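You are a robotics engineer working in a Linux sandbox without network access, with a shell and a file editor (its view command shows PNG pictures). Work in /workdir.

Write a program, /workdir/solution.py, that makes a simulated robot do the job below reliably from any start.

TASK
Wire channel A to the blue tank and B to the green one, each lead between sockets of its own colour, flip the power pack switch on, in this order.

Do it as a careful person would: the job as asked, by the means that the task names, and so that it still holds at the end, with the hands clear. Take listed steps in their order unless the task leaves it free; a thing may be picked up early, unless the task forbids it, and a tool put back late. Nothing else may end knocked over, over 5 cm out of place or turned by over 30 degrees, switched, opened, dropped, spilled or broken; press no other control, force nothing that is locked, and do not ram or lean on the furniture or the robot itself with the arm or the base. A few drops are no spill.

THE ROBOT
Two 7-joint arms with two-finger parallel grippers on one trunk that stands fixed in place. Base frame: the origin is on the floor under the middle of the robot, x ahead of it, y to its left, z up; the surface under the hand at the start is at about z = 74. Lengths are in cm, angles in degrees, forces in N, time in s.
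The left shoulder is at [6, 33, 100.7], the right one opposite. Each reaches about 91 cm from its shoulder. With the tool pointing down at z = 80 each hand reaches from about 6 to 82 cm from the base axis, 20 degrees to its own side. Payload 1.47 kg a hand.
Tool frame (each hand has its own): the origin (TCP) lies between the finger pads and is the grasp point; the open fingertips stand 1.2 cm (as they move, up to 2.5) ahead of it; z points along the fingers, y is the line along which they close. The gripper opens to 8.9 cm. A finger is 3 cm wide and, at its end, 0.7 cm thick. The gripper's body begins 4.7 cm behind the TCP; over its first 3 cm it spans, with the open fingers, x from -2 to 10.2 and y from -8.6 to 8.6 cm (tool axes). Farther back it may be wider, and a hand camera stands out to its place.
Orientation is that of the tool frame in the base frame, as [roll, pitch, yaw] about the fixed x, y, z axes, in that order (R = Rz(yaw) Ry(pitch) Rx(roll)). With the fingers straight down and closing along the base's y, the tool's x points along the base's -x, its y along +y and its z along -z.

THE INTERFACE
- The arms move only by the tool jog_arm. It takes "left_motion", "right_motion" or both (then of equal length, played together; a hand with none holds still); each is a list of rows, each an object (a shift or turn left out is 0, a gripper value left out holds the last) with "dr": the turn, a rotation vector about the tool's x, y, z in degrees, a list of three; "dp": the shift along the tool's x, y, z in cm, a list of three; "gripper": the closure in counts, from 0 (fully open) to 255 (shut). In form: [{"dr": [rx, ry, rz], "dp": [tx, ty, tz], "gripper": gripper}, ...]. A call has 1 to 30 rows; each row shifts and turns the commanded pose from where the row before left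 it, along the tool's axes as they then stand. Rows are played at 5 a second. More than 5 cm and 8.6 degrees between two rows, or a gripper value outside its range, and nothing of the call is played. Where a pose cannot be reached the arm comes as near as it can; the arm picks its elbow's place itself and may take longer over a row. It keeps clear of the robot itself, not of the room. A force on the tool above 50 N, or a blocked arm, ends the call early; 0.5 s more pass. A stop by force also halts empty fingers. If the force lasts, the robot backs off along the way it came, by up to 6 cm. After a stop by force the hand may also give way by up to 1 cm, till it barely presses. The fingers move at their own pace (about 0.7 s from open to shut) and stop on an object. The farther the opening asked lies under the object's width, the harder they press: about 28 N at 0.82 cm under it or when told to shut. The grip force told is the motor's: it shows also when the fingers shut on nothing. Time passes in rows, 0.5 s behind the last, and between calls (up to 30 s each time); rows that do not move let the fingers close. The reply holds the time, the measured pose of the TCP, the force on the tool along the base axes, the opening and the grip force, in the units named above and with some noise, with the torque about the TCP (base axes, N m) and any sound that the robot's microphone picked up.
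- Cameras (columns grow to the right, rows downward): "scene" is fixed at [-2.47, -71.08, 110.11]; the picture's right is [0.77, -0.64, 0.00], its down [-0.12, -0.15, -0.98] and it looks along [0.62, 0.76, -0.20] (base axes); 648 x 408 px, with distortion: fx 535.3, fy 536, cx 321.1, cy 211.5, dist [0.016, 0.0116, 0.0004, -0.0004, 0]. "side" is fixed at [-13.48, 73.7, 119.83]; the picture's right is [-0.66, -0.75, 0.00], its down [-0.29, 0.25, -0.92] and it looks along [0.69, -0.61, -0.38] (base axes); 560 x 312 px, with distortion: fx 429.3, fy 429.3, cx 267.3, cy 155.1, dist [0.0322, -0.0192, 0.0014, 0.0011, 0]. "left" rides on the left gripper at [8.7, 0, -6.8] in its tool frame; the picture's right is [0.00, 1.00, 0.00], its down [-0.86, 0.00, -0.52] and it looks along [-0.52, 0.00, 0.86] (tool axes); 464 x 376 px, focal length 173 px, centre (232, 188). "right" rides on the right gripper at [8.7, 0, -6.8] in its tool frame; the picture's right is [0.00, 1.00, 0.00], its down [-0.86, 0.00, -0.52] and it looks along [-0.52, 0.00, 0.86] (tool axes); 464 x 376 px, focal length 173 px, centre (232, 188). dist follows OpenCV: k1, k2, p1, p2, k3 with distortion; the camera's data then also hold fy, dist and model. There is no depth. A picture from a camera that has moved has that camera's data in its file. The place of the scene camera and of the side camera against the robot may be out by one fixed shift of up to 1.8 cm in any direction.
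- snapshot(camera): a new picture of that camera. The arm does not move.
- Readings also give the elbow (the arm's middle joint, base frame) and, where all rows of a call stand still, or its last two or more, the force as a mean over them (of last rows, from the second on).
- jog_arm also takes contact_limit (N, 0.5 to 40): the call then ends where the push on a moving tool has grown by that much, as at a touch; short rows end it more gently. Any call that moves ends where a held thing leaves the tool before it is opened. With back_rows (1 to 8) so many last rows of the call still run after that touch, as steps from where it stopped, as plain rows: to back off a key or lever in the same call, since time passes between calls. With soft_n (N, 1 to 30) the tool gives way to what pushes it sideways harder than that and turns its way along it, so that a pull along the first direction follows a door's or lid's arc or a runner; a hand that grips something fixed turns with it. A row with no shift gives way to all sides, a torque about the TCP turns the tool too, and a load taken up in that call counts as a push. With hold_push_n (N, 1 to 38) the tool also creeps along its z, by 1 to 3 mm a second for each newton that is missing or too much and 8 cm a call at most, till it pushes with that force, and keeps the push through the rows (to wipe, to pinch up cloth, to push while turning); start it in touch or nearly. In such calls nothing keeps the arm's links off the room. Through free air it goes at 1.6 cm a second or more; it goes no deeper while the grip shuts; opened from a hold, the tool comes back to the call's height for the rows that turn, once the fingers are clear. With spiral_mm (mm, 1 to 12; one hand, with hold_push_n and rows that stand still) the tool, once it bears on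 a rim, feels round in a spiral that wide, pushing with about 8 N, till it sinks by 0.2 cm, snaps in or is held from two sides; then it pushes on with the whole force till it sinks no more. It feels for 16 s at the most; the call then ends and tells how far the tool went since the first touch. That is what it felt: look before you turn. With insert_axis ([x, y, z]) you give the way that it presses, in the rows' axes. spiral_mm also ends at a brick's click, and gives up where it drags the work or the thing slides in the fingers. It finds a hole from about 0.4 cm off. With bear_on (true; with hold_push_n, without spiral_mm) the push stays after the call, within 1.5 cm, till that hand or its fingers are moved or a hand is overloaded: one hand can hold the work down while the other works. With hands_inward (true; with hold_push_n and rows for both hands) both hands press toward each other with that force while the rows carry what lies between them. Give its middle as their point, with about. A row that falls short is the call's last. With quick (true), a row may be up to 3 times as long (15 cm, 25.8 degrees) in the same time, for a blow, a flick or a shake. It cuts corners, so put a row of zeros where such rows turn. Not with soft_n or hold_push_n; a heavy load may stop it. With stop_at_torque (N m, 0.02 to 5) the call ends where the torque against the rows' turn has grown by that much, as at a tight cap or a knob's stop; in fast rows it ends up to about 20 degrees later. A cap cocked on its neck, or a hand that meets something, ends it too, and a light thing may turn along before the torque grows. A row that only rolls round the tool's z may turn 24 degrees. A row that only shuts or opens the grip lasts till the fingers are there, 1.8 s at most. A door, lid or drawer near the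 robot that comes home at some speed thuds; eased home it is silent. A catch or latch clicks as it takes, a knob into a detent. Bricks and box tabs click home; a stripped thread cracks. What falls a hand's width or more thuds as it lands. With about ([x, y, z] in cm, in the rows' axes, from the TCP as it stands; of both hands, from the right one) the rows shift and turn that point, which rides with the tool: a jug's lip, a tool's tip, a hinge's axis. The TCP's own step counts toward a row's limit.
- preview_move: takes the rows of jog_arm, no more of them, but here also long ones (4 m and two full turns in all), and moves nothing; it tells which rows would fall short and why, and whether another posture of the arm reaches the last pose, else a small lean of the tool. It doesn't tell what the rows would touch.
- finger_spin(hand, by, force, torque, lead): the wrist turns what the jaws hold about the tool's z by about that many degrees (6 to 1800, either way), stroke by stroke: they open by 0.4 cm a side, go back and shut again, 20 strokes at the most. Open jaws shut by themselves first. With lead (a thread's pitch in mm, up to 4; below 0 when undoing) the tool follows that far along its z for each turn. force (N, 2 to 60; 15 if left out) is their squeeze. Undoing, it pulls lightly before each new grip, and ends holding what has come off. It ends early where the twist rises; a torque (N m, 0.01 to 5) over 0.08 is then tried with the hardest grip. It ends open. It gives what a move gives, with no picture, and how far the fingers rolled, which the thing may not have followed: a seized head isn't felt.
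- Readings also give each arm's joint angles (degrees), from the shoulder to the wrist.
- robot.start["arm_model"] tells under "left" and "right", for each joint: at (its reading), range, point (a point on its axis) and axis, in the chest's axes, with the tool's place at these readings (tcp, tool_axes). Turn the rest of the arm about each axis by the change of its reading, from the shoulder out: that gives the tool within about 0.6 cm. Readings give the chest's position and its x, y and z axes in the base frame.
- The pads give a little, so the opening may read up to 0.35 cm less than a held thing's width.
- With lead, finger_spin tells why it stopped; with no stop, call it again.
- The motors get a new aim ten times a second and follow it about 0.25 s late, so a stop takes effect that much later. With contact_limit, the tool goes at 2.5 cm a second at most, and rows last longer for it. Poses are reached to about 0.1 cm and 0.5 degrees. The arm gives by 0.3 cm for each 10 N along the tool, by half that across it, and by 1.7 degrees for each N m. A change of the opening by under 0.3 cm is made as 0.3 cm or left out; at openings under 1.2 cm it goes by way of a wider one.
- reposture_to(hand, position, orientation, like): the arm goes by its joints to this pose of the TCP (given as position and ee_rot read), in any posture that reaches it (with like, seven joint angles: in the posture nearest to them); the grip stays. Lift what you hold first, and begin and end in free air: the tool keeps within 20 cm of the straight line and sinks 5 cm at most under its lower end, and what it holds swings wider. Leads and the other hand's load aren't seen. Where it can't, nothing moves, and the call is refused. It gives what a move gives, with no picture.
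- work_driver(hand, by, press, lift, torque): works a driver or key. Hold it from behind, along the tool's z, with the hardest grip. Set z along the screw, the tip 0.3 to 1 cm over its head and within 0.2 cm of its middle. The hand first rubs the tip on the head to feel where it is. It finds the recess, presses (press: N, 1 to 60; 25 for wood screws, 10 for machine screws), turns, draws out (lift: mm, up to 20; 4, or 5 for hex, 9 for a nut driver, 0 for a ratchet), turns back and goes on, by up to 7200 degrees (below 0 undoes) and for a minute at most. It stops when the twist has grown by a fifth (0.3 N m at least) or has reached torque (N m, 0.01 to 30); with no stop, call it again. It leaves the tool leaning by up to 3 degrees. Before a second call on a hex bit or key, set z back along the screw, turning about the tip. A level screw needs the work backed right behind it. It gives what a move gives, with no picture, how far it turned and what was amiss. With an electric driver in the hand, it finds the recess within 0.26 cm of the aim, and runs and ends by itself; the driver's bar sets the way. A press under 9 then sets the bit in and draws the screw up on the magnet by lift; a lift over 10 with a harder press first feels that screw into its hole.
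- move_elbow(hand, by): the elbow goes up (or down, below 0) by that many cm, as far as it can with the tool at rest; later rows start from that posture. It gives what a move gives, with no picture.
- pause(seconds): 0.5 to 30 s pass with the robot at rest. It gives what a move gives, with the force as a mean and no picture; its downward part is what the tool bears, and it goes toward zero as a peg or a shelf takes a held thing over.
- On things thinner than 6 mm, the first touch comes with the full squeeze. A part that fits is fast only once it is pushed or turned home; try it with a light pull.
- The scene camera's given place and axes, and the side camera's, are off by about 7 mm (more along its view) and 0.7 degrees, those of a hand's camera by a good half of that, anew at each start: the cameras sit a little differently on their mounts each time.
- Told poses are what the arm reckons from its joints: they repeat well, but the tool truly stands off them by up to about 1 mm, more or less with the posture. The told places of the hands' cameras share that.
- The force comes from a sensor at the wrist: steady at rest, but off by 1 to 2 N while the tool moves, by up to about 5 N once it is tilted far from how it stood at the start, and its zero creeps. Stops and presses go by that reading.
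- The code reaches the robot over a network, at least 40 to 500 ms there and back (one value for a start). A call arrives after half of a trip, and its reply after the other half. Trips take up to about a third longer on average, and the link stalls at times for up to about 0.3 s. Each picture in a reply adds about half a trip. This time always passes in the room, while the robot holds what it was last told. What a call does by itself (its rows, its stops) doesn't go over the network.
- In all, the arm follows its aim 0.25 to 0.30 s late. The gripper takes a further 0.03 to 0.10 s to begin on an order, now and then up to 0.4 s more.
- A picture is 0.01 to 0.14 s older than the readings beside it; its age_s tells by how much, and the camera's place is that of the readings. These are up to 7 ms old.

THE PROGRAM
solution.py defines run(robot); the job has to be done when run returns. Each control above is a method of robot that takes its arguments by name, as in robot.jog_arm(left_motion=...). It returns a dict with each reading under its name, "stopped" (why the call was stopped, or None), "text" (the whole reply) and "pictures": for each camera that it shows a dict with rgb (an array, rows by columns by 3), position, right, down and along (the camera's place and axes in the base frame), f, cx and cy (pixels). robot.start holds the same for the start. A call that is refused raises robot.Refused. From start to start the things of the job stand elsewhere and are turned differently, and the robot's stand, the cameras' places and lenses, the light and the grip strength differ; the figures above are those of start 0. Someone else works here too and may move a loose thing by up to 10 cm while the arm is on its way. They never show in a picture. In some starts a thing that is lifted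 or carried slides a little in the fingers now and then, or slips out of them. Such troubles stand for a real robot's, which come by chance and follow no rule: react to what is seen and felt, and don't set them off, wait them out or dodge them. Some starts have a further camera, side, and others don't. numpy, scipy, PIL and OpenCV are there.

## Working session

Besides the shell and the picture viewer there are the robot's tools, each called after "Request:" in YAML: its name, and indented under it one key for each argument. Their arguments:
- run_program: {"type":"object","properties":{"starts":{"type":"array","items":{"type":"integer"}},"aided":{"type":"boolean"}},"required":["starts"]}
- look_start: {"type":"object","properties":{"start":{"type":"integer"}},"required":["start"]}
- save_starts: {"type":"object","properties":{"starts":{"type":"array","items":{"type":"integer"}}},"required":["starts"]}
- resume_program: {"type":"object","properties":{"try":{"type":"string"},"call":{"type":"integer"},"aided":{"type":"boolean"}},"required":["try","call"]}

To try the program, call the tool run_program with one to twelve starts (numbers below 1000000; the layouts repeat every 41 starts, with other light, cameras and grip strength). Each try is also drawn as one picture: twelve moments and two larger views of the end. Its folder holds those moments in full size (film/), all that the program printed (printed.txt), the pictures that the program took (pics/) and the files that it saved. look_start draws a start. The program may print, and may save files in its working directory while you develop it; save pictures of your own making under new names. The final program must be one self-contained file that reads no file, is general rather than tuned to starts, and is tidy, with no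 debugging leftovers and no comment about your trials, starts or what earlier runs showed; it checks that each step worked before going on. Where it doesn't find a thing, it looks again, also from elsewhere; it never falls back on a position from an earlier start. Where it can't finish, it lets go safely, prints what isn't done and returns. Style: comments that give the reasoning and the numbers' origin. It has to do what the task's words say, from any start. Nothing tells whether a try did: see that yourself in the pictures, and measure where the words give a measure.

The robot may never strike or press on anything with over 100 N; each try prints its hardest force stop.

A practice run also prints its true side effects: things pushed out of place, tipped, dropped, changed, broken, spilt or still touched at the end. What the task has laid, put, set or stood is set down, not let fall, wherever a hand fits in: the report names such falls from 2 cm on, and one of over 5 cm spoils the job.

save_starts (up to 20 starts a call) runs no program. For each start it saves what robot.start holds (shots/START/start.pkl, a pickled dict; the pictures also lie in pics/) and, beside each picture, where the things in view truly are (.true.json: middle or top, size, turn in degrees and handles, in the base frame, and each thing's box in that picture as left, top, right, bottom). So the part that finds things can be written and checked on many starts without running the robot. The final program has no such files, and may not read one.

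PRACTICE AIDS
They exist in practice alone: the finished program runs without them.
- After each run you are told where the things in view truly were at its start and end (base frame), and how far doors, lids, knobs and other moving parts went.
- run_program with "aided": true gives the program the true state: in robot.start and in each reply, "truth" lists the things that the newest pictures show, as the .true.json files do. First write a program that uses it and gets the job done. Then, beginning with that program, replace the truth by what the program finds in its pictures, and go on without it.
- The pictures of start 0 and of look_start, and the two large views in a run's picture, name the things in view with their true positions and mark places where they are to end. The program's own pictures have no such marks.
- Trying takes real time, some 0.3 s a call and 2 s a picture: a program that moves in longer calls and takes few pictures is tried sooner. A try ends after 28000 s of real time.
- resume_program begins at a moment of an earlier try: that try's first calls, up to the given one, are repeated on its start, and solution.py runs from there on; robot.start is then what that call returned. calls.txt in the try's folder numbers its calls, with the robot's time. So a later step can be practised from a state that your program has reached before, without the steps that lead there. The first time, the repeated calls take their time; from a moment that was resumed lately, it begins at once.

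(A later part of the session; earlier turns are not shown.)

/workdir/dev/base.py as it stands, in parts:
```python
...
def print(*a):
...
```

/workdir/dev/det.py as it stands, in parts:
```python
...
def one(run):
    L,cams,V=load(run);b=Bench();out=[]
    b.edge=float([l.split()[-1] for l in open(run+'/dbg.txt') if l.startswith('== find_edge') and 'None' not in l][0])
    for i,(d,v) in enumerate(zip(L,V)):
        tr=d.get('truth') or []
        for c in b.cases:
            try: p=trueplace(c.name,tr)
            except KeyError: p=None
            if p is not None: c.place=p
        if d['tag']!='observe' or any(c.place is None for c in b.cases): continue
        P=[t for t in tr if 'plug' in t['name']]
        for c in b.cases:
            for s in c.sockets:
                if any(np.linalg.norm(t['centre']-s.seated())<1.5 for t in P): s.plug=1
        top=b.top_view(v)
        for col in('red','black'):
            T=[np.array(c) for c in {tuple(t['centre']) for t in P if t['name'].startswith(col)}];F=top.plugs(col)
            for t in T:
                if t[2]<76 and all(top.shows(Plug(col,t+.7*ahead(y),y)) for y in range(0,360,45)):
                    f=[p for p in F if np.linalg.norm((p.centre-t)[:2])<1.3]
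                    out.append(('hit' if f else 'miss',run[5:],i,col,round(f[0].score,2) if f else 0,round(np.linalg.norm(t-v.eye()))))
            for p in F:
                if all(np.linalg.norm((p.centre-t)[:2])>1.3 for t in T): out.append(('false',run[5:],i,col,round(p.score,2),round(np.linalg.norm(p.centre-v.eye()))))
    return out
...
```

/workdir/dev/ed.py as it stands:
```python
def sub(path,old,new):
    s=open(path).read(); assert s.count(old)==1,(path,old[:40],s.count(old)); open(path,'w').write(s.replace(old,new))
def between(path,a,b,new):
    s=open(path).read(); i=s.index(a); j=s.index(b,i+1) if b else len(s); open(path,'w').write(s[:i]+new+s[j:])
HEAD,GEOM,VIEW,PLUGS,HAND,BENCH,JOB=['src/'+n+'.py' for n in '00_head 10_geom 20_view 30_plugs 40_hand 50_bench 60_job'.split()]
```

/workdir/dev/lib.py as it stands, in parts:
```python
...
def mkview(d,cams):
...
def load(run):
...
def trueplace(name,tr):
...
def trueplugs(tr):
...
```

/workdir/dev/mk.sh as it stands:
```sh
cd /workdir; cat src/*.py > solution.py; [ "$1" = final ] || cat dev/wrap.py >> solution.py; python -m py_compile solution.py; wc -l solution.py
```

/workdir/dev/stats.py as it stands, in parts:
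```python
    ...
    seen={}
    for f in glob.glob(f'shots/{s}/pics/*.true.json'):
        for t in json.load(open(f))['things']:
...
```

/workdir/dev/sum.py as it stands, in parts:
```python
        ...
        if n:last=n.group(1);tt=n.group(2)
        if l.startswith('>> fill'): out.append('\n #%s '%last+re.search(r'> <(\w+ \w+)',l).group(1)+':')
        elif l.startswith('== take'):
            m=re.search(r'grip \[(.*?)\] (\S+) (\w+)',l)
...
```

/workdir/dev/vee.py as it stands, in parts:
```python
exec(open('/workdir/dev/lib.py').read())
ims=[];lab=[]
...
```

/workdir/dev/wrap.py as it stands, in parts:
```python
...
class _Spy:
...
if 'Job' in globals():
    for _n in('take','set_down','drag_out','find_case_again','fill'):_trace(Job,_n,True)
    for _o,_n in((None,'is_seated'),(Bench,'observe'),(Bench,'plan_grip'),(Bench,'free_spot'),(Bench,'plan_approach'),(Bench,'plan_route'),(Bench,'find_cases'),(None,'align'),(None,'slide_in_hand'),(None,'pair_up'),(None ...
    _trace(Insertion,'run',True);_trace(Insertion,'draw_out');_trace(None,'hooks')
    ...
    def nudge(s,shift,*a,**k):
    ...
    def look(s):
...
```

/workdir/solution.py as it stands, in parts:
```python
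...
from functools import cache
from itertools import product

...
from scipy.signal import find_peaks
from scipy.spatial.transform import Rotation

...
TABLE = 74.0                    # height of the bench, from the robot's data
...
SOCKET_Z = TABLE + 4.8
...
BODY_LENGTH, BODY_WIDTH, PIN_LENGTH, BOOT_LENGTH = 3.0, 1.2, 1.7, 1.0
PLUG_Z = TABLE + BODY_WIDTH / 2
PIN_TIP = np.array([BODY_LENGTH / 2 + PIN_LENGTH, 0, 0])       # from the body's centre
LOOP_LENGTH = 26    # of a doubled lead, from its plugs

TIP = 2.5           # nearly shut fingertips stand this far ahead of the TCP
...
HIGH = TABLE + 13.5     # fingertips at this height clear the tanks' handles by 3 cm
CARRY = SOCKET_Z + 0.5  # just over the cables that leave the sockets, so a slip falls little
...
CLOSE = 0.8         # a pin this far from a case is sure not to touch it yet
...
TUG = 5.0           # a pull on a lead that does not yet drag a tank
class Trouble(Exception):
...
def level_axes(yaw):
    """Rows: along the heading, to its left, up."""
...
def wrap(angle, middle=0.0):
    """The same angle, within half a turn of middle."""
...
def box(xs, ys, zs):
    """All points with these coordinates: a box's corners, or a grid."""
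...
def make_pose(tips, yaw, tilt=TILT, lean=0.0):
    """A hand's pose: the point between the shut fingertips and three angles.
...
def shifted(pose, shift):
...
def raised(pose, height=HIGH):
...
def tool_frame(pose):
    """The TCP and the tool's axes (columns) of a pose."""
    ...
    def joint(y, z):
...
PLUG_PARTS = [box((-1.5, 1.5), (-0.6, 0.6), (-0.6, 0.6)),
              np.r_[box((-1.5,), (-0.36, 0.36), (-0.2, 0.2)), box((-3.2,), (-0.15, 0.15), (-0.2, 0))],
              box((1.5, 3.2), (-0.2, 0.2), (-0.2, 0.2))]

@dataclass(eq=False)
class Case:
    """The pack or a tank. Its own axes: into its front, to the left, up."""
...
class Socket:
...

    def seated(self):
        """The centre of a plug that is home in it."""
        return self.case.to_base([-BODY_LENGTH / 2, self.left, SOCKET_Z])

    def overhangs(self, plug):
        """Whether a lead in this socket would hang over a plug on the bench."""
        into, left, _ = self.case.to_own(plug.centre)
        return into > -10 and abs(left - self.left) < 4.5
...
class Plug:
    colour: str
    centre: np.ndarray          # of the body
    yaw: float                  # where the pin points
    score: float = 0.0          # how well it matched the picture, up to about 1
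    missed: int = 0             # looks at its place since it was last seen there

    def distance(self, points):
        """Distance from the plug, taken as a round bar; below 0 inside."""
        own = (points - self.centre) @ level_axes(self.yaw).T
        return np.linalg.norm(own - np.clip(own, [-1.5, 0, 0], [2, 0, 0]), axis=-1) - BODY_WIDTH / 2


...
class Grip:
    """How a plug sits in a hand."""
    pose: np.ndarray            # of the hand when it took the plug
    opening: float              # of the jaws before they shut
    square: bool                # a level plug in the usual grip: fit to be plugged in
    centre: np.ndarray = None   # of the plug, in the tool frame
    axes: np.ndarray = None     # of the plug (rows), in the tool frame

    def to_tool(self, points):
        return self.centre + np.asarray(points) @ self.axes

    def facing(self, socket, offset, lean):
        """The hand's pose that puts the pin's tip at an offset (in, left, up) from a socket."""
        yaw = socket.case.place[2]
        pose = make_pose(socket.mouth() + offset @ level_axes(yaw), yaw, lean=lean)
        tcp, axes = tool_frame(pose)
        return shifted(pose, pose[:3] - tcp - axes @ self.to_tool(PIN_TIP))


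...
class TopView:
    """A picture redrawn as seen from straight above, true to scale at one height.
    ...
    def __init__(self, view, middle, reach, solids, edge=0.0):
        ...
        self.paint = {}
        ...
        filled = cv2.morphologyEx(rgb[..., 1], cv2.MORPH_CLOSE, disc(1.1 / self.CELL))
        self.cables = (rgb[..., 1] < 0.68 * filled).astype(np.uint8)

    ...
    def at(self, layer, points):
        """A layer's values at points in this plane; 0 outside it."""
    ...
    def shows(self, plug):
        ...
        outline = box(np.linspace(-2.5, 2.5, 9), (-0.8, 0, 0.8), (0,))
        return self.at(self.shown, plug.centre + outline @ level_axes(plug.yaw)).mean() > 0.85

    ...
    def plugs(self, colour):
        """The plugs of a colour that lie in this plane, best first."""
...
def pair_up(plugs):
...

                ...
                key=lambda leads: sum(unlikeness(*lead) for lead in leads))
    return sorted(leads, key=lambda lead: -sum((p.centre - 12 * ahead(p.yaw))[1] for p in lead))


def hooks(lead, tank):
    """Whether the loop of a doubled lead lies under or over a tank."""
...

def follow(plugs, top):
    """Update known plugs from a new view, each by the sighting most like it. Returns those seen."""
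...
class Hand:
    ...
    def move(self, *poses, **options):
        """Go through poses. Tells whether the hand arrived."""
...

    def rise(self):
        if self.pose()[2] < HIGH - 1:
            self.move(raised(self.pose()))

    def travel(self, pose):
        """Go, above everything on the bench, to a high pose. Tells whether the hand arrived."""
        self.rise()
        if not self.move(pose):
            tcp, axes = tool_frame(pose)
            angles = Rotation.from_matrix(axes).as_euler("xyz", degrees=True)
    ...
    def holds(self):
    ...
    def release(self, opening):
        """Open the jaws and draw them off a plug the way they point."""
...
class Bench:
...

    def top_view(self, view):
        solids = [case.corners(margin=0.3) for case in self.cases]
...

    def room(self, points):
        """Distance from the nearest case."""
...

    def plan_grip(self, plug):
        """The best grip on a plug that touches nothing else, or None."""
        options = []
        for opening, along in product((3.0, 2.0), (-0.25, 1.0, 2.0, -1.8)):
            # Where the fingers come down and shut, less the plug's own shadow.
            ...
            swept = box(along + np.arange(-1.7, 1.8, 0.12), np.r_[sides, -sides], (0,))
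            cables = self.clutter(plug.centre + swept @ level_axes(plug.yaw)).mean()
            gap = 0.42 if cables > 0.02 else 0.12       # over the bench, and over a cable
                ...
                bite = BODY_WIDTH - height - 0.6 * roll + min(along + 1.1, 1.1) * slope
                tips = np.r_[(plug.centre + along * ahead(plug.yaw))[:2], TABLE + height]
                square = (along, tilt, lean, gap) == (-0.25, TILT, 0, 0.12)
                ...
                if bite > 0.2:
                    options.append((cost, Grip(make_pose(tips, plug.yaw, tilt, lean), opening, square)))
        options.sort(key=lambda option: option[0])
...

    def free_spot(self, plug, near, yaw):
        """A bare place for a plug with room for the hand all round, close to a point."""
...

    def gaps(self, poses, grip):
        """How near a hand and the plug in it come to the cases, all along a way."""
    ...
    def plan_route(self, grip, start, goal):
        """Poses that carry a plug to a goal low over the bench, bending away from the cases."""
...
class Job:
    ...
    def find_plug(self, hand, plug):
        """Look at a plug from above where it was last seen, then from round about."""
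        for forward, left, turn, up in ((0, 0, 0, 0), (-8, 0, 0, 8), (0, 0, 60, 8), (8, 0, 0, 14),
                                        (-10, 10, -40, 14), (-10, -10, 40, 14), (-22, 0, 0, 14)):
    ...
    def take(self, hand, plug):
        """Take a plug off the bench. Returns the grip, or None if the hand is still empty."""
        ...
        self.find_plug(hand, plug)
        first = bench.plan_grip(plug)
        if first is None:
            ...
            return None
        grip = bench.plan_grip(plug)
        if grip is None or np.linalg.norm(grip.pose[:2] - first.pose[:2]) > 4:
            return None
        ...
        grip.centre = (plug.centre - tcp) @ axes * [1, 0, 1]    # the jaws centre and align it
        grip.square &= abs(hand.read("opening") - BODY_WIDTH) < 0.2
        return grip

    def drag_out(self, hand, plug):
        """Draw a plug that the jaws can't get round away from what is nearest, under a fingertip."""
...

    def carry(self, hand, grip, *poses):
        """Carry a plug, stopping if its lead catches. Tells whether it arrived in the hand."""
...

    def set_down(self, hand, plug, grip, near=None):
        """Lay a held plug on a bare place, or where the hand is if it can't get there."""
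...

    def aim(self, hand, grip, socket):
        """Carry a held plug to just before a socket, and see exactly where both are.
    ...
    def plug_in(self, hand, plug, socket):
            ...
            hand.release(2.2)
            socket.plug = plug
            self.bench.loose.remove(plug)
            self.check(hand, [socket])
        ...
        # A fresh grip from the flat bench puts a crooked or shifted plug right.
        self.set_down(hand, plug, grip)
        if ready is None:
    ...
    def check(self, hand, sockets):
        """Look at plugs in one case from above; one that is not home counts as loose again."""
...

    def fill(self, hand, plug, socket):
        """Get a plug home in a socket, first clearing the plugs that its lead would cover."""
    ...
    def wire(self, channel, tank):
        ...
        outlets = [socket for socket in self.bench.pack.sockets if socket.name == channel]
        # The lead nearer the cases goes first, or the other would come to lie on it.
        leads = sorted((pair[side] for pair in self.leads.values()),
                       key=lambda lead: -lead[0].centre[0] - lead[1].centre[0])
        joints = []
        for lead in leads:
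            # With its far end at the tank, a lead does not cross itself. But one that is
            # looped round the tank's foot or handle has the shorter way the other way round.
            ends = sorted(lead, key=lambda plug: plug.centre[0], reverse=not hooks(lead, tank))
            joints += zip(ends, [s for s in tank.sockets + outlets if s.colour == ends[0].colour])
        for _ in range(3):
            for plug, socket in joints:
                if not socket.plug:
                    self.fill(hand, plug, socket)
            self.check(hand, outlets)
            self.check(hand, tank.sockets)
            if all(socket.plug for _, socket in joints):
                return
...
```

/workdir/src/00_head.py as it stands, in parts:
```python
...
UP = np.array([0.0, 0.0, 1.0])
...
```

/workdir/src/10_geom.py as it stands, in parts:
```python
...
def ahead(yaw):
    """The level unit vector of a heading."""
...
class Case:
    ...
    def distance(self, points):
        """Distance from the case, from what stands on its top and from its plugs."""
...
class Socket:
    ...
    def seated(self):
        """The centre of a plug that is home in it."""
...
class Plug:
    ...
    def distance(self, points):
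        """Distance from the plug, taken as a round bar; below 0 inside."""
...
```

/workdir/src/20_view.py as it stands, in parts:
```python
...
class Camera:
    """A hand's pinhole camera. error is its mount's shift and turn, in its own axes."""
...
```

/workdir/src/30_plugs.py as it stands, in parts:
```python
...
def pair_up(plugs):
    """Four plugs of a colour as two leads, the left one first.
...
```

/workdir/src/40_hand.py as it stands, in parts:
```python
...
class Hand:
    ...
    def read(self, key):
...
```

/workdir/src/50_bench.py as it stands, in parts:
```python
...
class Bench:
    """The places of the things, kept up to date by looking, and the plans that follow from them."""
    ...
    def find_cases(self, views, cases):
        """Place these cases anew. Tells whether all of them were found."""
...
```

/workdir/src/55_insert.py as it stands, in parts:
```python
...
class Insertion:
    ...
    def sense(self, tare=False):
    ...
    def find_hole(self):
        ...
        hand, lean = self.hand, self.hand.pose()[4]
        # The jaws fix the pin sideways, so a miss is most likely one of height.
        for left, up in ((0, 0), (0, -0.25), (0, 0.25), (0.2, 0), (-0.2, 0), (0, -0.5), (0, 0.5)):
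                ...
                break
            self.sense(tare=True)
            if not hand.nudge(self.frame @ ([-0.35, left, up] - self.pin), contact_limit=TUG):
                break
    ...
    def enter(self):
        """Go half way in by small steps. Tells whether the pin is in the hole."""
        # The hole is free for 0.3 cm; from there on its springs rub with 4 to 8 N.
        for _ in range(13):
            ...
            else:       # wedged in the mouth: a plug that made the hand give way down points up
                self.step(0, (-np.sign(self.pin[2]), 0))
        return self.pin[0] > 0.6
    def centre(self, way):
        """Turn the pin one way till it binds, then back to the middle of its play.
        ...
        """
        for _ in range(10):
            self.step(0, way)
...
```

View /workdir/view/a.png

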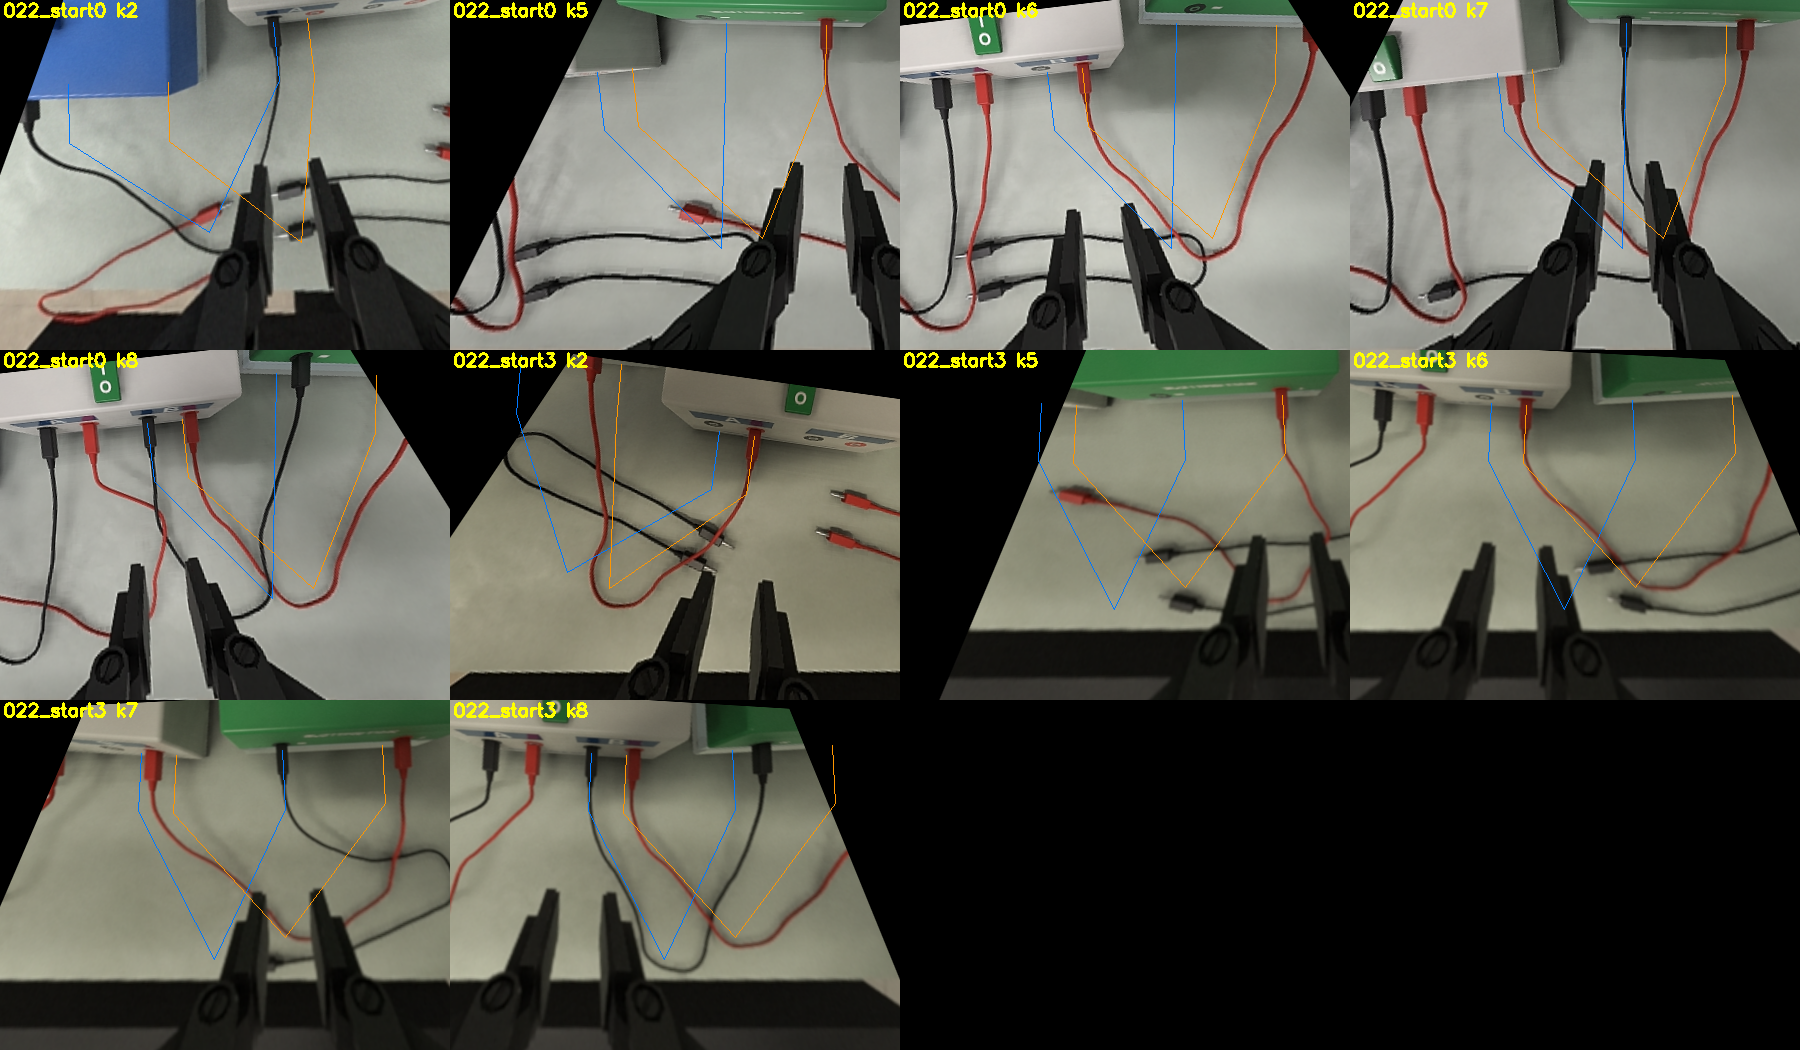

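```bash
cd /workdir && cat > dev/order.py <<'E'
exec(open('/workdir/dev/lib.py').read())
from itertools import permutations
def lie(first, second):
    backs = [-ahead(plug.yaw) for plug in (first, second)]
    a, b = (plug.centre + 5.5 * back for plug, back in zip((first, second), backs))
    across = np.cross(b - a, UP);span = np.linalg.norm(across)
    bend = (a + b)/2 + np.copysign(np.sqrt(max(22**2 - span**2/4, 0)), across @ sum(backs)) * across / span
    c = [first.centre, a, bend, b, second.centre]
    return np.linspace(c[:-1], c[1:], 16).reshape(-1, 3)
tot={}
for s in range(20):
    tr=sum((json.load(open(f)) if isinstance(json.load(open(f)),list) else json.load(open(f))['things'] for f in glob.glob(f'shots/{s}/pics/*.true.json')),[])
    tr=list({(t['name'],tuple(t['centre'])):t for t in tr}.values());b=Bench()
    for c in b.cases: c.place=trueplace(c.name,tr)
    P=trueplugs(tr)
    if len(P)!=8 or any(c.place is None for c in b.cases) or any(np.isnan(p.yaw) for p in P): print(s,'skip');continue
    leads={c:pair_up([p for p in P if p.colour==c]) for c in('black','red')};line=''
    for side,t in enumerate(b.tanks):
        J=[];mate={}
        for c in leads:
            l=leads[c][side];hk=t.distance(lie(*l)).min()<.5;e=sorted(l,key=lambda p:p.centre[0],reverse=not hk);mate[e[0]]=e[1];mate[e[1]]=e[0]
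            J+=zip(e,[q for q in t.sockets+[q for q in b.pack.sockets if q.name=='AB'[side]] if q.colour==c]);line+='h' if hk else ''
        def cov(o,pool):
            pl={};C=set()
            for p,q in o:
                pl[p]=Plug('',q.seated(),q.case.place[2]);L=lie(pl[p],pl.get(mate[p],mate[p]))
                C|={x for x in pool if x not in pl and x is not mate[p] and np.linalg.norm((L-x.centre)[:,:2],axis=1).min()<4.5}
            return len(C)
        res={}
        for o in permutations(range(4)):
            if o.index(0)<o.index(1) and o.index(2)<o.index(3):
                k=''.join('TP'[i%2] for i in o);res[k]=min(res.get(k,9),cov([J[i] for i in o],mate))
        res['best']=min(res.values());res['other']=cov(J,[p for p in P if p not in mate]) if side==0 else 0
        for k in res: tot[k]=tot.get(k,0)+res[k]
        line+=' '+' '.join('%s%d'%x for x in sorted(res.items()))+' | '
    print(s,line)
print(tot)
E
python dev/order.py
```

```text
0 skip
1 skip
2 skip
3  TPTP2 TTPP1 best1 other0 |  TPTP1 TTPP1 best1 other0 | 
4 skip
5 skip
6 skip
7 skip
8 skip
9 skip
10 skip
11 skip
12 skip
13 skip
14 skip
15 skip
16 h TPTP0 TTPP0 best0 other0 |  TPTP2 TTPP1 best1 other0 | 
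17 h TPTP1 TTPP0 best0 other0 |  TPTP0 TTPP0 best0 other0 | 
18 skip
19 skip
{'TPTP': 6, 'TTPP': 3, 'best': 3, 'other': 0}
```

```bash
cd /workdir && export OMP_NUM_THREADS=1 && python - <<'E'
exec(open('dev/ed.py').read())
sub('dev/order.py',"    P=trueplugs(tr)\n","""    P=trueplugs(tr);st=pickle.load(open(f'shots/{s}/start.pkl','rb'))
    V=[mkview(dict(st,cam=h,pic=st['pictures'][h]),{h:Camera(st['pictures'][h])}) for h in('left','right')]
    b.find_cases(V,[c for c in b.cases if c.place is None])
""")
sub('dev/order.py',"print(s,'skip')","print(s,'skip',len(P),[c.place is None for c in b.cases])")
E
python dev/order.py
```

```text
0 h TPTP0 TTPP1 best0 other2 |  TPTP0 TTPP0 best0 other0 | 
1  TPTP0 TTPP0 best0 other0 |  TPTP2 TTPP1 best1 other0 | 
2  TPTP1 TTPP1 best1 other0 |  TPTP1 TTPP0 best0 other0 | 
3  TPTP2 TTPP1 best1 other0 |  TPTP1 TTPP1 best1 other0 | 
4  TPTP2 TTPP1 best1 other0 |  TPTP0 TTPP0 best0 other0 | 
5  TPTP0 TTPP1 best0 other0 |  TPTP1 TTPP0 best0 other0 | 
6 skip 8 [False, False, True]
7  TPTP0 TTPP0 best0 other0 |  TPTP2 TTPP1 best1 other0 | 
8  TPTP1 TTPP1 best1 other0 |  TPTP2 TTPP1 best1 other0 | 
9 skip 8 [False, False, True]
10  TPTP2 TTPP1 best1 other0 |  TPTP0 TTPP0 best0 other0 | 
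11  TPTP0 TTPP0 best0 other3 |  TPTP0 TTPP0 best0 other0 | 
12 h TPTP0 TTPP0 best0 other0 |  TPTP1 TTPP0 best0 other0 | 
13 h TPTP2 TTPP1 best1 other0 |  TPTP0 TTPP0 best0 other0 | 
14 h TPTP0 TTPP0 best0 other0 | h TPTP2 TTPP1 best1 other0 | 
15  TPTP1 TTPP1 best1 other0 |  TPTP0 TTPP0 best0 other0 | 
16 h TPTP0 TTPP0 best0 other0 |  TPTP2 TTPP1 best1 other0 | 
17 h TPTP1 TTPP0 best0 other0 |  TPTP0 TTPP0 best0 other0 | 
18  TPTP0 TTPP0 best0 other2 |  TPTP0 TTPP0 best0 other0 | 
19 h TPTP0 TTPP0 best0 other0 |  TPTP2 TTPP1 best1 other0 | 
{'TPTP': 28, 'TTPP': 16, 'best': 14, 'other': 7}
```

```bash
cd /workdir && cat > /tmp/e.py <<'E'
exec(open('dev/ed.py').read())
INS='src/55_insert.py'
sub(HEAD,'from itertools import product','from itertools import permutations, product')
sub(HEAD,'from scipy.spatial.transform','from scipy.spatial.distance import cdist\nfrom scipy.spatial.transform')
sub(HEAD,'LOOP_LENGTH = 26    # of a doubled lead, from its plugs\n','''# A lead runs straight for this far behind a plug's centre, then this far to its middle.
STRAIGHT, HALF_LEAD = 5.5, 22.0
''')
between(GEOM,'    def seated(self)','@dataclass(eq=False)\nclass Plug','''    def seated(self):
        """A plug as it stands when it is home in this socket."""
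        centre = self.case.to_base([-BODY_LENGTH / 2, self.left, SOCKET_Z])
        return Plug(self.colour, centre, self.case.place[2])


''')
sub(GEOM,'''since it was last seen there
''','''since it was last seen there
    partner: object = None      # the plug at the lead's other end

    def to_base(self, points):
        return self.centre + np.asarray(points) @ level_axes(self.yaw)
''')
sub(GEOM,'''        return shifted(pose, pose[:3] - tcp - axes @ self.to_tool(PIN_TIP))
''','''        return shifted(pose, pose[:3] - self.to_base(PIN_TIP, pose))


def lie(first, second):
    """Points along the lead between two plugs.

    It keeps the bend in its middle, so it lies as a V on the side that the boots point to.
    """
    a, b = (plug.to_base([-STRAIGHT, 0, 0]) for plug in (first, second))
    across = np.cross(b - a, UP)
    span = np.linalg.norm(across)
    depth = np.copysign(np.sqrt(max(HALF_LEAD ** 2 - span ** 2 / 4, 0)),
                        across @ (a - first.centre + b - second.centre))
    corners = [first.centre, a, (a + b) / 2 + depth * across / span, b, second.centre]
    return np.linspace(corners[:-1], corners[1:], 16, axis=1).reshape(-1, 3)


def hooks(lead, tank):
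    """Whether the loop of a doubled lead lies under or over a tank."""
    points = lie(*lead)
    return tank.distance((points + points[::-1]) / 2).min() < 1


def leeway(plug, spots, joints):
    """How far a plug at these spots stays from the leads that are plugged in before it."""
    seated, gaps = {}, np.full(len(spots), np.inf)
    for other, socket in joints:
        if other is plug:
            break
        seated[other] = socket.seated()
        if other is not plug.partner:
            points = lie(seated[other], seated.get(other.partner, other.partner))
            gaps = np.minimum(gaps, cdist(np.array(spots)[:, :2], points[:, :2]).min(1))
    return gaps
''')
sub(GEOM,'''        tcp, axes = tool_frame(pose)
        return shifted(pose, pose[:3] - self''','''        return shifted(pose, pose[:3] - self''')
sub(GEOM,'''    def facing(''','''    def to_base(self, points, pose):
        tcp, axes = tool_frame(pose)
        return tcp + self.to_tool(points) @ axes.T

    def facing(''')
between(PLUGS,'def hooks(','def follow(','')
sub(PLUGS,'plug.centre + outline @ level_axes(plug.yaw)','plug.to_base(outline)')
sub(PLUGS,'''    return sorted(leads, key=lambda lead: -sum((p.centre - 12 * ahead(p.yaw))[1] for p in lead))''','''    for first, second in leads:
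        first.partner, second.partner = second, first
    return sorted(leads, key=lambda lead: -lie(*lead)[:, 1].mean())''')
between(BENCH,'    def top_view(','    def room(','''    def top_view(self, view, held=()):
        solids = [*held, *(case.corners(margin=0.3) for case in self.cases)]
        solids += [socket.seated().to_base(1.4 * PLUG_PARTS[0])
                   for case in self.cases for socket in case.sockets if socket.plug]
        eye = view.eye()
        top = TopView(view, np.r_[eye[:2], PLUG_Z], min(1.6 * (eye[2] - TABLE), 45), solids,
                      self.edge + 0.3)
        self.tops = [top] + self.tops[:11]
        return top

    def observe(self, hand, grip=None):
        """Look from where the hand is, past any plug in it. Returns the loose plugs seen."""
        held = [grip.to_base(1.4 * part, hand.pose()) for part in PLUG_PARTS if grip]
        lying = [plug for plug in self.loose if not (grip and plug is grip.plug)]
        return follow(lying, self.top_view(hand.look(), held))

    def clutter(self, points, fresh=1):
        """1 where a cable lay at the last sight or in one of so many fresh views, or if unseen."""
        taken = np.ones(points.shape[:-1])
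        for top in reversed(self.tops):
            taken = np.where(top.at(top.shown, points), top.at(top.cables, points), taken)
        return np.max([taken, *(top.at(top.cables, points) for top in self.tops[:fresh])], axis=0)

''')
sub(PLUGS,"self.cables = (rgb[..., 1] < 0.68 * filled).astype(np.uint8)","self.cables = (rgb[..., 1] < 0.68 * filled) * self.shown")
sub(BENCH,'''    def plan_grip(self, plug):
''','''    def plan_order(self, joints):
        """Joints in the order that lays least lead over loose plugs, the tank's first.

        The plugs lie before the pack, where only a lead from the pack comes near them.
        """
        def cover(order):
            return sum(max(6 - leeway(plug, [plug.centre], order)[0], 0) for plug, _ in order)

        return min((sorted(order, key=lambda joint: joint[1].case is self.pack)
                    for order in permutations(joints)), key=cover)

    def plan_grip(self, plug, fresh):
''')
sub(BENCH,"(-0.25, 1.0, 2.0, -1.8)","(-0.25, 1.0, 2.0, 3.2, -1.8, -3.2)")
sub(BENCH,"self.clutter(plug.centre + swept @ level_axes(plug.yaw)).mean()","self.clutter(plug.to_base(swept), fresh).mean()")
sub(BENCH,"tips = np.r_[(plug.centre + along * ahead(plug.yaw))[:2], TABLE + height]","pose = make_pose(plug.to_base([along, 0, height - BODY_WIDTH / 2]), plug.yaw, tilt, lean)")
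sub(BENCH,"Grip(make_pose(tips, plug.yaw, tilt, lean), opening, square)","Grip(plug, pose, opening, square)")
sub(GEOM,'''    pose: np.ndarray            # of the hand when''','''    plug: Plug
    pose: np.ndarray            # of the hand when''')
between(BENCH,'    def free_spot(','    def gaps(','''    def free_spot(self, plug, near, yaw, joints):
        """A bare place for a plug near a point, with room for the hand and clear of coming leads."""
        line = np.arange(-20, 21)
        spots = box(near[0] + line, near[1] + line, (PLUG_Z,))
        spots = spots[spots[:, 0] > min(self.edge + 5, near[0] + 15)]
        patch = box(np.arange(-4, 4.6, 0.25), np.arange(-3.25, 3.3, 0.25), (0,)) @ level_axes(yaw)
        room = self.room(spots + 4 * UP)
        crowding = sum(np.maximum(3.5 - other.distance(spots + along * ahead(yaw)), 0)
                       for other in self.loose if other is not plug for along in (-2.5, 2.5))
        stretch = np.linalg.norm(spots - plug.partner.centre, axis=1) - 1.8 * HALF_LEAD
        # In cm of detour: a cable across the patch counts 15, a cm too few of room 5 or 10.
        cost = (300 * self.clutter(spots[:, None] + patch).mean(1) + 5 * np.maximum(11 - room, 0)
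                + 10 * (crowding + np.maximum(stretch, 0) + 10 * np.maximum(6 - room, 0)
                        + np.maximum(6.5 - leeway(plug, spots, joints), 0))
                + np.linalg.norm(spots[:, :2] - near[:2], axis=1))
        return spots[cost.argmin()]

''')
sub(JOB,'''        for forward, left, turn, up in ((0, 0, 0, 0), (-8, 0, 0, 8), (0, 0, 60, 8), (8, 0, 0, 14),''','''        # With the fingers 5 cm back, the camera is nearly plumb over the plug.
        for forward, left, turn, up in ((-5, 0, 0, 0), (3, 0, 0, 4), (0, 0, 60, 8), (8, 0, 0, 14),''')
sub(JOB,"first = bench.plan_grip(plug)","first, seen = bench.plan_grip(plug, 1), plug.centre")
sub(JOB,'''        grip = bench.plan_grip(plug)
        if grip is None or np.linalg.norm(grip.pose[:2] - first.pose[:2]) > 4:''','''        grip = bench.plan_grip(plug, 2)
        if grip is None or np.linalg.norm(plug.centre - seen) > 2:''')
sub(JOB,'''        grip.square &= abs(hand.read("opening") - BODY_WIDTH) < 0.2
''','''        grip.square &= abs(hand.read("opening") - BODY_WIDTH) < 0.2
        if grip.centre[0] > 1.2:    # held behind a cable that crosses it: draw it out from under
            hand.nudge(0.3 * UP - 4 * ahead(plug.yaw), contact_limit=TUG)
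''')
between(JOB,'    def set_down(','    def aim(','''    def set_down(self, hand, grip, joints=()):
        """Lay a held plug on a bare place, or where the hand is if it can't get there."""
        plug, yaw = grip.plug, hand.pose()[3]
        pose = np.r_[grip.pose[:3] + 0.1 * UP, yaw, grip.pose[4:]]
        spot = grip.to_base([0, 0, 0], hand.pose())
        # Carrying the plug drags its lead about, so the place is looked at again from above it.
        for looks in range(4):
            near, spot = spot, self.bench.free_spot(plug, spot, yaw, joints)
            pose[:2] += (spot - grip.to_base([0, 0, 0], pose))[:2]
            if looks and np.linalg.norm(spot - near) < 1.5:
                break
            # Coming down forward, the plug lands ahead of its own cable.
            if not self.carry(hand, grip, raised(shifted(pose, -3 * ahead(yaw)), CARRY)):
                pose = raised(hand.pose(), pose[2])
                break
            self.bench.observe(hand, grip)
        if hand.holds():
            hand.move(pose, contact_limit=TUG)
        plug.centre = np.r_[grip.to_base([0, 0, 0], hand.pose())[:2], PLUG_Z]
        plug.yaw, plug.missed = hand.pose()[3], 1       # its lead may still throw it aside
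        hand.release(grip.opening)

''')
between(JOB,'    def carry(','    def set_down(','''    def carry(self, hand, grip, goal):
        """Carry a plug, stopping if its lead catches. Tells whether it arrived in the hand."""
        route = self.bench.plan_route(grip, hand.pose(), goal)
        return hand.holds() and hand.move(*route, contact_limit=TUG) and hand.holds()

''')
sub(JOB,"self.set_down(hand, plug, grip)","self.set_down(hand, grip)")
sub(JOB,"            socket.plug = plug\n","            socket.plug, plug.centre, plug.yaw = plug, socket.seated().centre, socket.case.place[2]\n")
between(JOB,'    def fill(','        for _ in range(10):','''    def make_way(self, hand, joints):
        """Move the plugs that the first joint's lead would lie on to where none of them will."""
        for plug in self.bench.loose:
            for _ in range(3):
                # The fingers need 2.5 cm round a plug, and a lead's lie is known to 2 cm.
                if leeway(plug, [plug.centre], joints[:1])[0] < 4.5:
                    grip = self.take(hand, plug)
                    if grip:
                        self.set_down(hand, grip, joints)

    def fill(self, hand, plug, socket):
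''')
between(JOB,'        # The lead nearer the cases goes first','            self.check(hand, outlets)','''        joints = []
        for colour, leads in self.leads.items():
            # With its far end at the tank, a lead does not cross itself. But one that is
            # looped round the tank's foot or handle has the shorter way the other way round.
            ends = sorted(leads[side], key=lambda plug: plug.centre[0],
                          reverse=not hooks(leads[side], tank))
            joints += zip(ends, [s for s in tank.sockets + outlets if s.colour == colour])
        joints.sort(key=lambda joint: -joint[0].centre[0])      # far ones first, if all else is equal
        for _ in range(3):
            while rest := self.bench.plan_order([joint for joint in joints if not joint[1].plug]):
                self.make_way(hand, rest)
                self.fill(hand, *rest[0])
''')
between(HAND,'    def rise(','    def travel(','''    def rise(self):
        """Go up, giving way to the pull of any cable that hangs on the fingers."""
        for limit in (TUG, TUG, 2 * TUG, 3 * TUG):
            if self.pose()[2] > HIGH - 1 or self.move(raised(self.pose()), contact_limit=limit):
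                return
            pull = self.read("contact_force") * [1, 1, 0]
            self.nudge(4 * pull / (np.linalg.norm(pull) + 0.5), contact_limit=TUG)

''')
between(INS,'        # The jaws fix the pin sideways','            self.sense(tare=True)\n            if self.enter','''        # The jaws fix the plug sideways, so a miss most likely means that it has tipped in them.
        for left, dip in ((0, 0), (0, 4.5), (0, -4.5), (0, 9), (0.2, 0), (-0.2, 0), (0, 12), (0, -9)):
            before = self.grip.facing(self.socket, [-CLOSE, left, 0], lean)
            before[5] -= dip
            if not (hand.move(before, contact_limit=TUG) and hand.holds()):
                break
            if not hand.nudge(before[:3] + 0.45 * ahead(before[3]) - hand.pose()[:3],
                              contact_limit=TUG):
                break
''')
sub(INS,'''        # The hole is free for 0.3 cm''','''        height = self.pin[2]
        # The hole is free for 0.3 cm''')
sub(INS,"(-np.sign(self.pin[2]), 0)","(np.sign(height - self.pin[2]), 0)")
sub('dev/wrap.py',"(None,'pair_up')","(Bench,'plan_order'),(None,'pair_up')")
sub('dev/wrap.py',"'find_case_again','fill')","'find_case_again','fill','make_way')")
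sub('dev/sum.py',"if l.startswith('>> fill'): out.append('\\n #%s '%last+re.search(r'> <(\\w+ \\w+)',l).group(1)+':')","if l.startswith('>> make_way'): out.append('\\n #%s '%last)\n        elif l.startswith('>> fill'): out.append(re.search(r'> <(\\w+ \\w+)',l).group(1).upper()+':')")
for f in('dev/det.py','dev/det2.py'): sub(f,"s.seated())","s.seated().centre)")
E
python /tmp/e.py && sh dev/mk.sh && sed -n '/def find_hole/,/def centre/p' src/55_insert.py && (python -m pyflakes solution.py 2>&1 | head)
```

```text
1488 solution.py
    def find_hole(self):
        """Try the place that was seen, then places round it. Tells whether the pin is in."""
        hand, lean = self.hand, self.hand.pose()[4]
        # The jaws fix the plug sideways, so a miss most likely means that it has tipped in them.
        for left, dip in ((0, 0), (0, 4.5), (0, -4.5), (0, 9), (0.2, 0), (-0.2, 0), (0, 12), (0, -9)):
            before = self.grip.facing(self.socket, [-CLOSE, left, 0], lean)
            before[5] -= dip
            if not (hand.move(before, contact_limit=TUG) and hand.holds()):
                break
            if not hand.nudge(before[:3] + 0.45 * ahead(before[3]) - hand.pose()[:3],
                              contact_limit=TUG):
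                break
            self.sense(tare=True)
            if self.enter():
                return True
            self.draw_out()
        return False

    def enter(self):
        """Go half way in by small steps. Tells whether the pin is in the hole."""
        height = self.pin[2]
        # The hole is free for 0.3 cm; from there on its springs rub with 4 to 8 N.
        for _ in range(13):
            depth, push = self.pin[0], -self.load[0]
            if depth > 0.8 or (depth > 0.6 and push > 10) or (depth < 0.28 and push > 6.5):
                break
            if push < 10:
                self.step(0.22)
            else:       # wedged in the mouth: a plug that made the hand give way down points up
                self.step(0, (np.sign(height - self.pin[2]), 0))
        return self.pin[0] > 0.6

    def centre(self, way):
python3.13: No module named pyflakes
```

Request:
run_program:
  starts: [3,0,1,8]
  aided: true

```text
start 3: the program ran to its end; ended at 528 s after 352 calls; force stops 0; side effects: none; picture: runs/023_start3/film.png
truly, at the start (base frame, cm): red lead middle [39.4, 34.2, 74.3]; red plug middle [36.7, 18.5, 74.6], turned 82.0 degrees; red plug middle [41.7, 18.5, 74.6], turned -90.0 degrees; black lead middle [44.8, 22.4, 74.2]; black plug middle [34.8, 10.1, 74.6], turned 88.0 degrees; black plug middle [39.1, 7.6, 74.6], turned 62.0 degrees; black lead middle [32.2, -34.8, 74.3]; black plug middle [26.1, -21.2, 74.6], turned 72.0 degrees; black plug middle [31.6, -18.0, 74.6], turned -81.0 degrees; red lead middle [36.5, -23.2, 74.3]; red plug middle [38.9, -7.3, 74.6], turned 31.0 degrees; red plug middle [43.6, -9.2, 74.6], turned 31.0 degrees; power pack switch middle [53.0, -0.4, 83.4],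 turned to -12.0 degrees (shut -12.0, open 12.0); green blotting tank middle [56.5, -26.8, 79.3], turned -87.0 degrees; power pack middle [59.6, -1.4, 78.6], turned -98.0 degrees; blue blotting tank middle [66.5, 24.2, 79.3], turned -95.0 degrees
truly, at the end (base frame, cm): red lead middle [40.7, 16.1, 76.0]; red plug middle [50.0, 2.9, 78.8], turned 126.0 degrees; red plug middle [58.8, 18.9, 78.8], turned 129.0 degrees; black lead middle [41.7, 22.5, 76.2]; black plug middle [50.6, 7.1, 78.8], turned -158.0 degrees; black plug middle [59.8, 30.8, 78.8], turned -174.0 degrees; black lead middle [34.7, -14.0, 76.0]; black plug middle [49.2, -2.8, 78.8], turned 126.0 degrees; black plug middle [49.0, -21.1, 78.8], turned 50.0 degrees; red lead middle [35.3, -18.6, 76.2]; red plug middle [48.6, -7.0, 78.8], turned 42.0 degrees; red plug middle [49.6, -33.1, 78.8], turned 65.0 degrees; power pack switch middle [53.2, -0.5, 83.4], turned to 12.0 degrees (shut -12.0, open 12.0); green blotting tank middle [56.5, -26.8, 79.3], turned -87.0 degrees; blue blotting tank middle [66.5, 24.2, 79.3], turned -95.0 degrees
truly, parts that move: power pack switch turns from -12 (shut) to 12 (open) degrees: -12 at the start, -12 to 12 on the way, 12 at the end
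Done: finding the things
Done: wiring channel A to the blue tank
Done: wiring channel B to the green tank
Done: switching the power pack on

start 0: the program ran to its end; ended at 559 s after 288 calls; force stops 0; side effects: none; picture: runs/023_start0/film.png
truly, at the start (base frame, cm): red lead middle [28.2, 33.0, 74.0]; red plug middle [32.8, 17.8, 74.6], turned 139.0 degrees; red plug middle [37.3, 20.0, 74.6], turned -163.0 degrees; black lead middle [48.1, 28.9, 74.2]; black plug middle [49.1, 13.7, 74.6], turned 93.0 degrees; black plug middle [54.1, 13.9, 74.6], turned 106.0 degrees; black lead middle [38.5, -5.2, 74.2]; black plug middle [35.0, 9.7, 74.6], turned 113.0 degrees; black plug middle [39.9, 10.9, 74.6], turned 99.0 degrees; red lead middle [43.9, -24.3, 74.2]; red plug middle [44.3, -8.5, 74.6], turned 84.0 degrees; red plug middle [49.3, -9.4, 74.6], turned 79.0 degrees; power pack switch middle [63.2, 5.7, 83.4], turned to -12.0 degrees (shut -12.0, open 12.0); blue blotting tank middle [58.9, 31.2, 79.3], turned -88.0 degrees
truly, at the end (base frame, cm): red lead middle [45.0, 17.0, 77.9]; red plug middle [59.4, 8.2, 78.8], turned -84.0 degrees; red plug middle [51.8, 25.0, 78.8], turned 94.0 degrees; black lead middle [42.6, 22.0, 76.8]; black plug middle [56.4, 12.8, 75.0], turned -75.0 degrees; black plug middle [51.5, 37.0, 78.8], turned -96.0 degrees; black lead middle [41.4, -13.1, 74.4]; black plug middle [41.1, 1.7, 74.6], turned 134.0 degrees; black plug middle [46.2, 2.3, 74.6], turned -174.0 degrees; red lead middle [43.9, -24.3, 74.2]; red plug middle [44.3, -8.5, 74.6], turned 73.0 degrees; red plug middle [49.3, -9.4, 74.6], turned 79.0 degrees; power pack switch middle [63.2, 5.7, 83.4], turned to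 -12.0 degrees (shut -12.0, open 12.0); blue blotting tank middle [59.0, 31.2, 79.3], turned -88.0 degrees
truly, parts that move: power pack switch turns from -12 (shut) to 12 (open) degrees: -12 at the start, -12 to -12 on the way, -12 at the end
Done: finding the things
Stopped: the black plug would not go home at A. Not done: wiring channel A to the blue tank, wiring channel B to the green tank, switching the power pack on

start 1: the program ran to its end; ended at 538 s after 312 calls; force stops 0; side effects: none; picture: runs/023_start1/film.png
truly, at the start (base frame, cm): red lead middle [47.1, 15.5, 74.2]; red plug middle [40.3, 1.2, 74.6], turned 74.0 degrees; red plug middle [45.1, -0.3, 74.6], turned 88.0 degrees; black lead middle [54.4, 27.0, 74.3]; black plug middle [45.3, 14.0, 74.6], turned -114.0 degrees; black plug middle [49.9, 11.8, 74.6], turned 62.0 degrees; black lead middle [30.4, -35.3, 74.2]; black plug middle [32.4, -19.5, 74.6], turned 54.0 degrees; black plug middle [37.2, -20.9, 74.6], turned 68.0 degrees; red lead middle [44.9, -32.2, 74.2]; red plug middle [46.7, -16.4, 74.6], turned 79.0 degrees; red plug middle [51.6, -17.8, 74.6], turned 74.0 degrees; power pack switch middle [58.5, -0.2, 83.4], turned to -12.0 degrees (shut -12.0, open 12.0)
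truly, at the end (base frame, cm): red lead middle [44.1, 13.2, 76.1]; red plug middle [54.7, 2.3, 78.8], turned 58.0 degrees; red plug middle [61.5, 18.9, 78.8], turned 123.0 degrees; black lead middle [43.3, 19.7, 76.1]; black plug middle [54.2, 6.5, 78.8], turned 123.0 degrees; black plug middle [60.3, 30.8, 78.8], turned 109.0 degrees; black lead middle [43.0, -22.3, 75.2]; black plug middle [26.8, -9.3, 74.6], turned 0.0 degrees; black plug middle [63.6, -19.1, 78.8], turned 32.0 degrees; red lead middle [39.0, -28.2, 75.1]; red plug middle [37.1, -10.8, 74.6], turned -24.0 degrees; red plug middle [57.4, -29.3, 78.8], turned 2.0 degrees; power pack switch middle [58.5, -0.2, 83.4], turned to -12.0 degrees (shut -12.0, open 12.0); green blotting tank middle [66.7, -27.9, 79.3], turned -121.0 degrees; blue blotting tank middle [68.1, 25.6, 79.3], turned -84.0 degrees
truly, parts that move: power pack switch turns from -12 (shut) to 12 (open) degrees: -12 at the start, -12 to -12 on the way, -12 at the end
Done: finding the things
Done: wiring channel A to the blue tank
Stopped: a black plug was not found again. Not done: wiring channel B to the green tank, switching the power pack on

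start 8: the program ran to its end; ended at 401 s after 265 calls; force stops 0; side effects: none; picture: runs/023_start8/film.png
truly, at the start (base frame, cm): red lead middle [50.1, 26.7, 74.2]; red plug middle [41.0, 13.7, 74.6], turned 66.0 degrees; red plug middle [45.5, 11.5, 74.6], turned 67.0 degrees; black lead middle [55.5, 14.4, 74.2]; black plug middle [51.7, -1.0, 74.6], turned 89.0 degrees; black plug middle [56.7, -1.4, 74.6], turned 83.0 degrees; black lead middle [44.3, -30.4, 74.2]; black plug middle [39.7, -15.2, 74.6], turned 105.0 degrees; black plug middle [44.7, -14.6, 74.6], turned 91.0 degrees; red lead middle [58.0, -28.7, 74.2]; red plug middle [51.4, -14.3, 74.6], turned 110.0 degrees; red plug middle [56.3, -12.9, 74.6], turned 105.0 degrees; power pack switch middle [66.6, -0.1, 83.4], turned to -12.0 degrees (shut -12.0, open 12.0)
truly, at the end (base frame, cm): red lead middle [49.0, 12.2, 76.0]; red plug middle [62.7, 2.4, 78.8], turned 154.0 degrees; red plug middle [64.8, 19.7, 78.8], turned 148.0 degrees; black lead middle [48.8, 18.6, 76.2]; black plug middle [62.2, 6.5, 78.8], turned 128.0 degrees; black plug middle [63.7, 31.6, 78.8], turned -142.0 degrees; black lead middle [45.5, -13.8, 71.6]; black plug middle [34.2, -13.8, 51.0], turned -65.0 degrees; black plug middle [70.1, -15.6, 78.8], turned 52.0 degrees; red lead middle [51.6, -29.5, 74.9]; red plug middle [51.6, -13.5, 74.6], turned 99.0 degrees; red plug middle [62.8, -25.2, 78.8], turned 31.0 degrees; power pack switch middle [66.6, -0.1, 83.4], turned to -12.0 degrees (shut -12.0, open 12.0)
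truly, parts that move: power pack switch turns from -12 (shut) to 12 (open) degrees: -12 at the start, -12 to -12 on the way, -12 at the end
Done: finding the things
Done: wiring channel A to the blue tank
Stopped: a black plug was not found again. Not done: wiring channel B to the green tank, switching the power pack on
```

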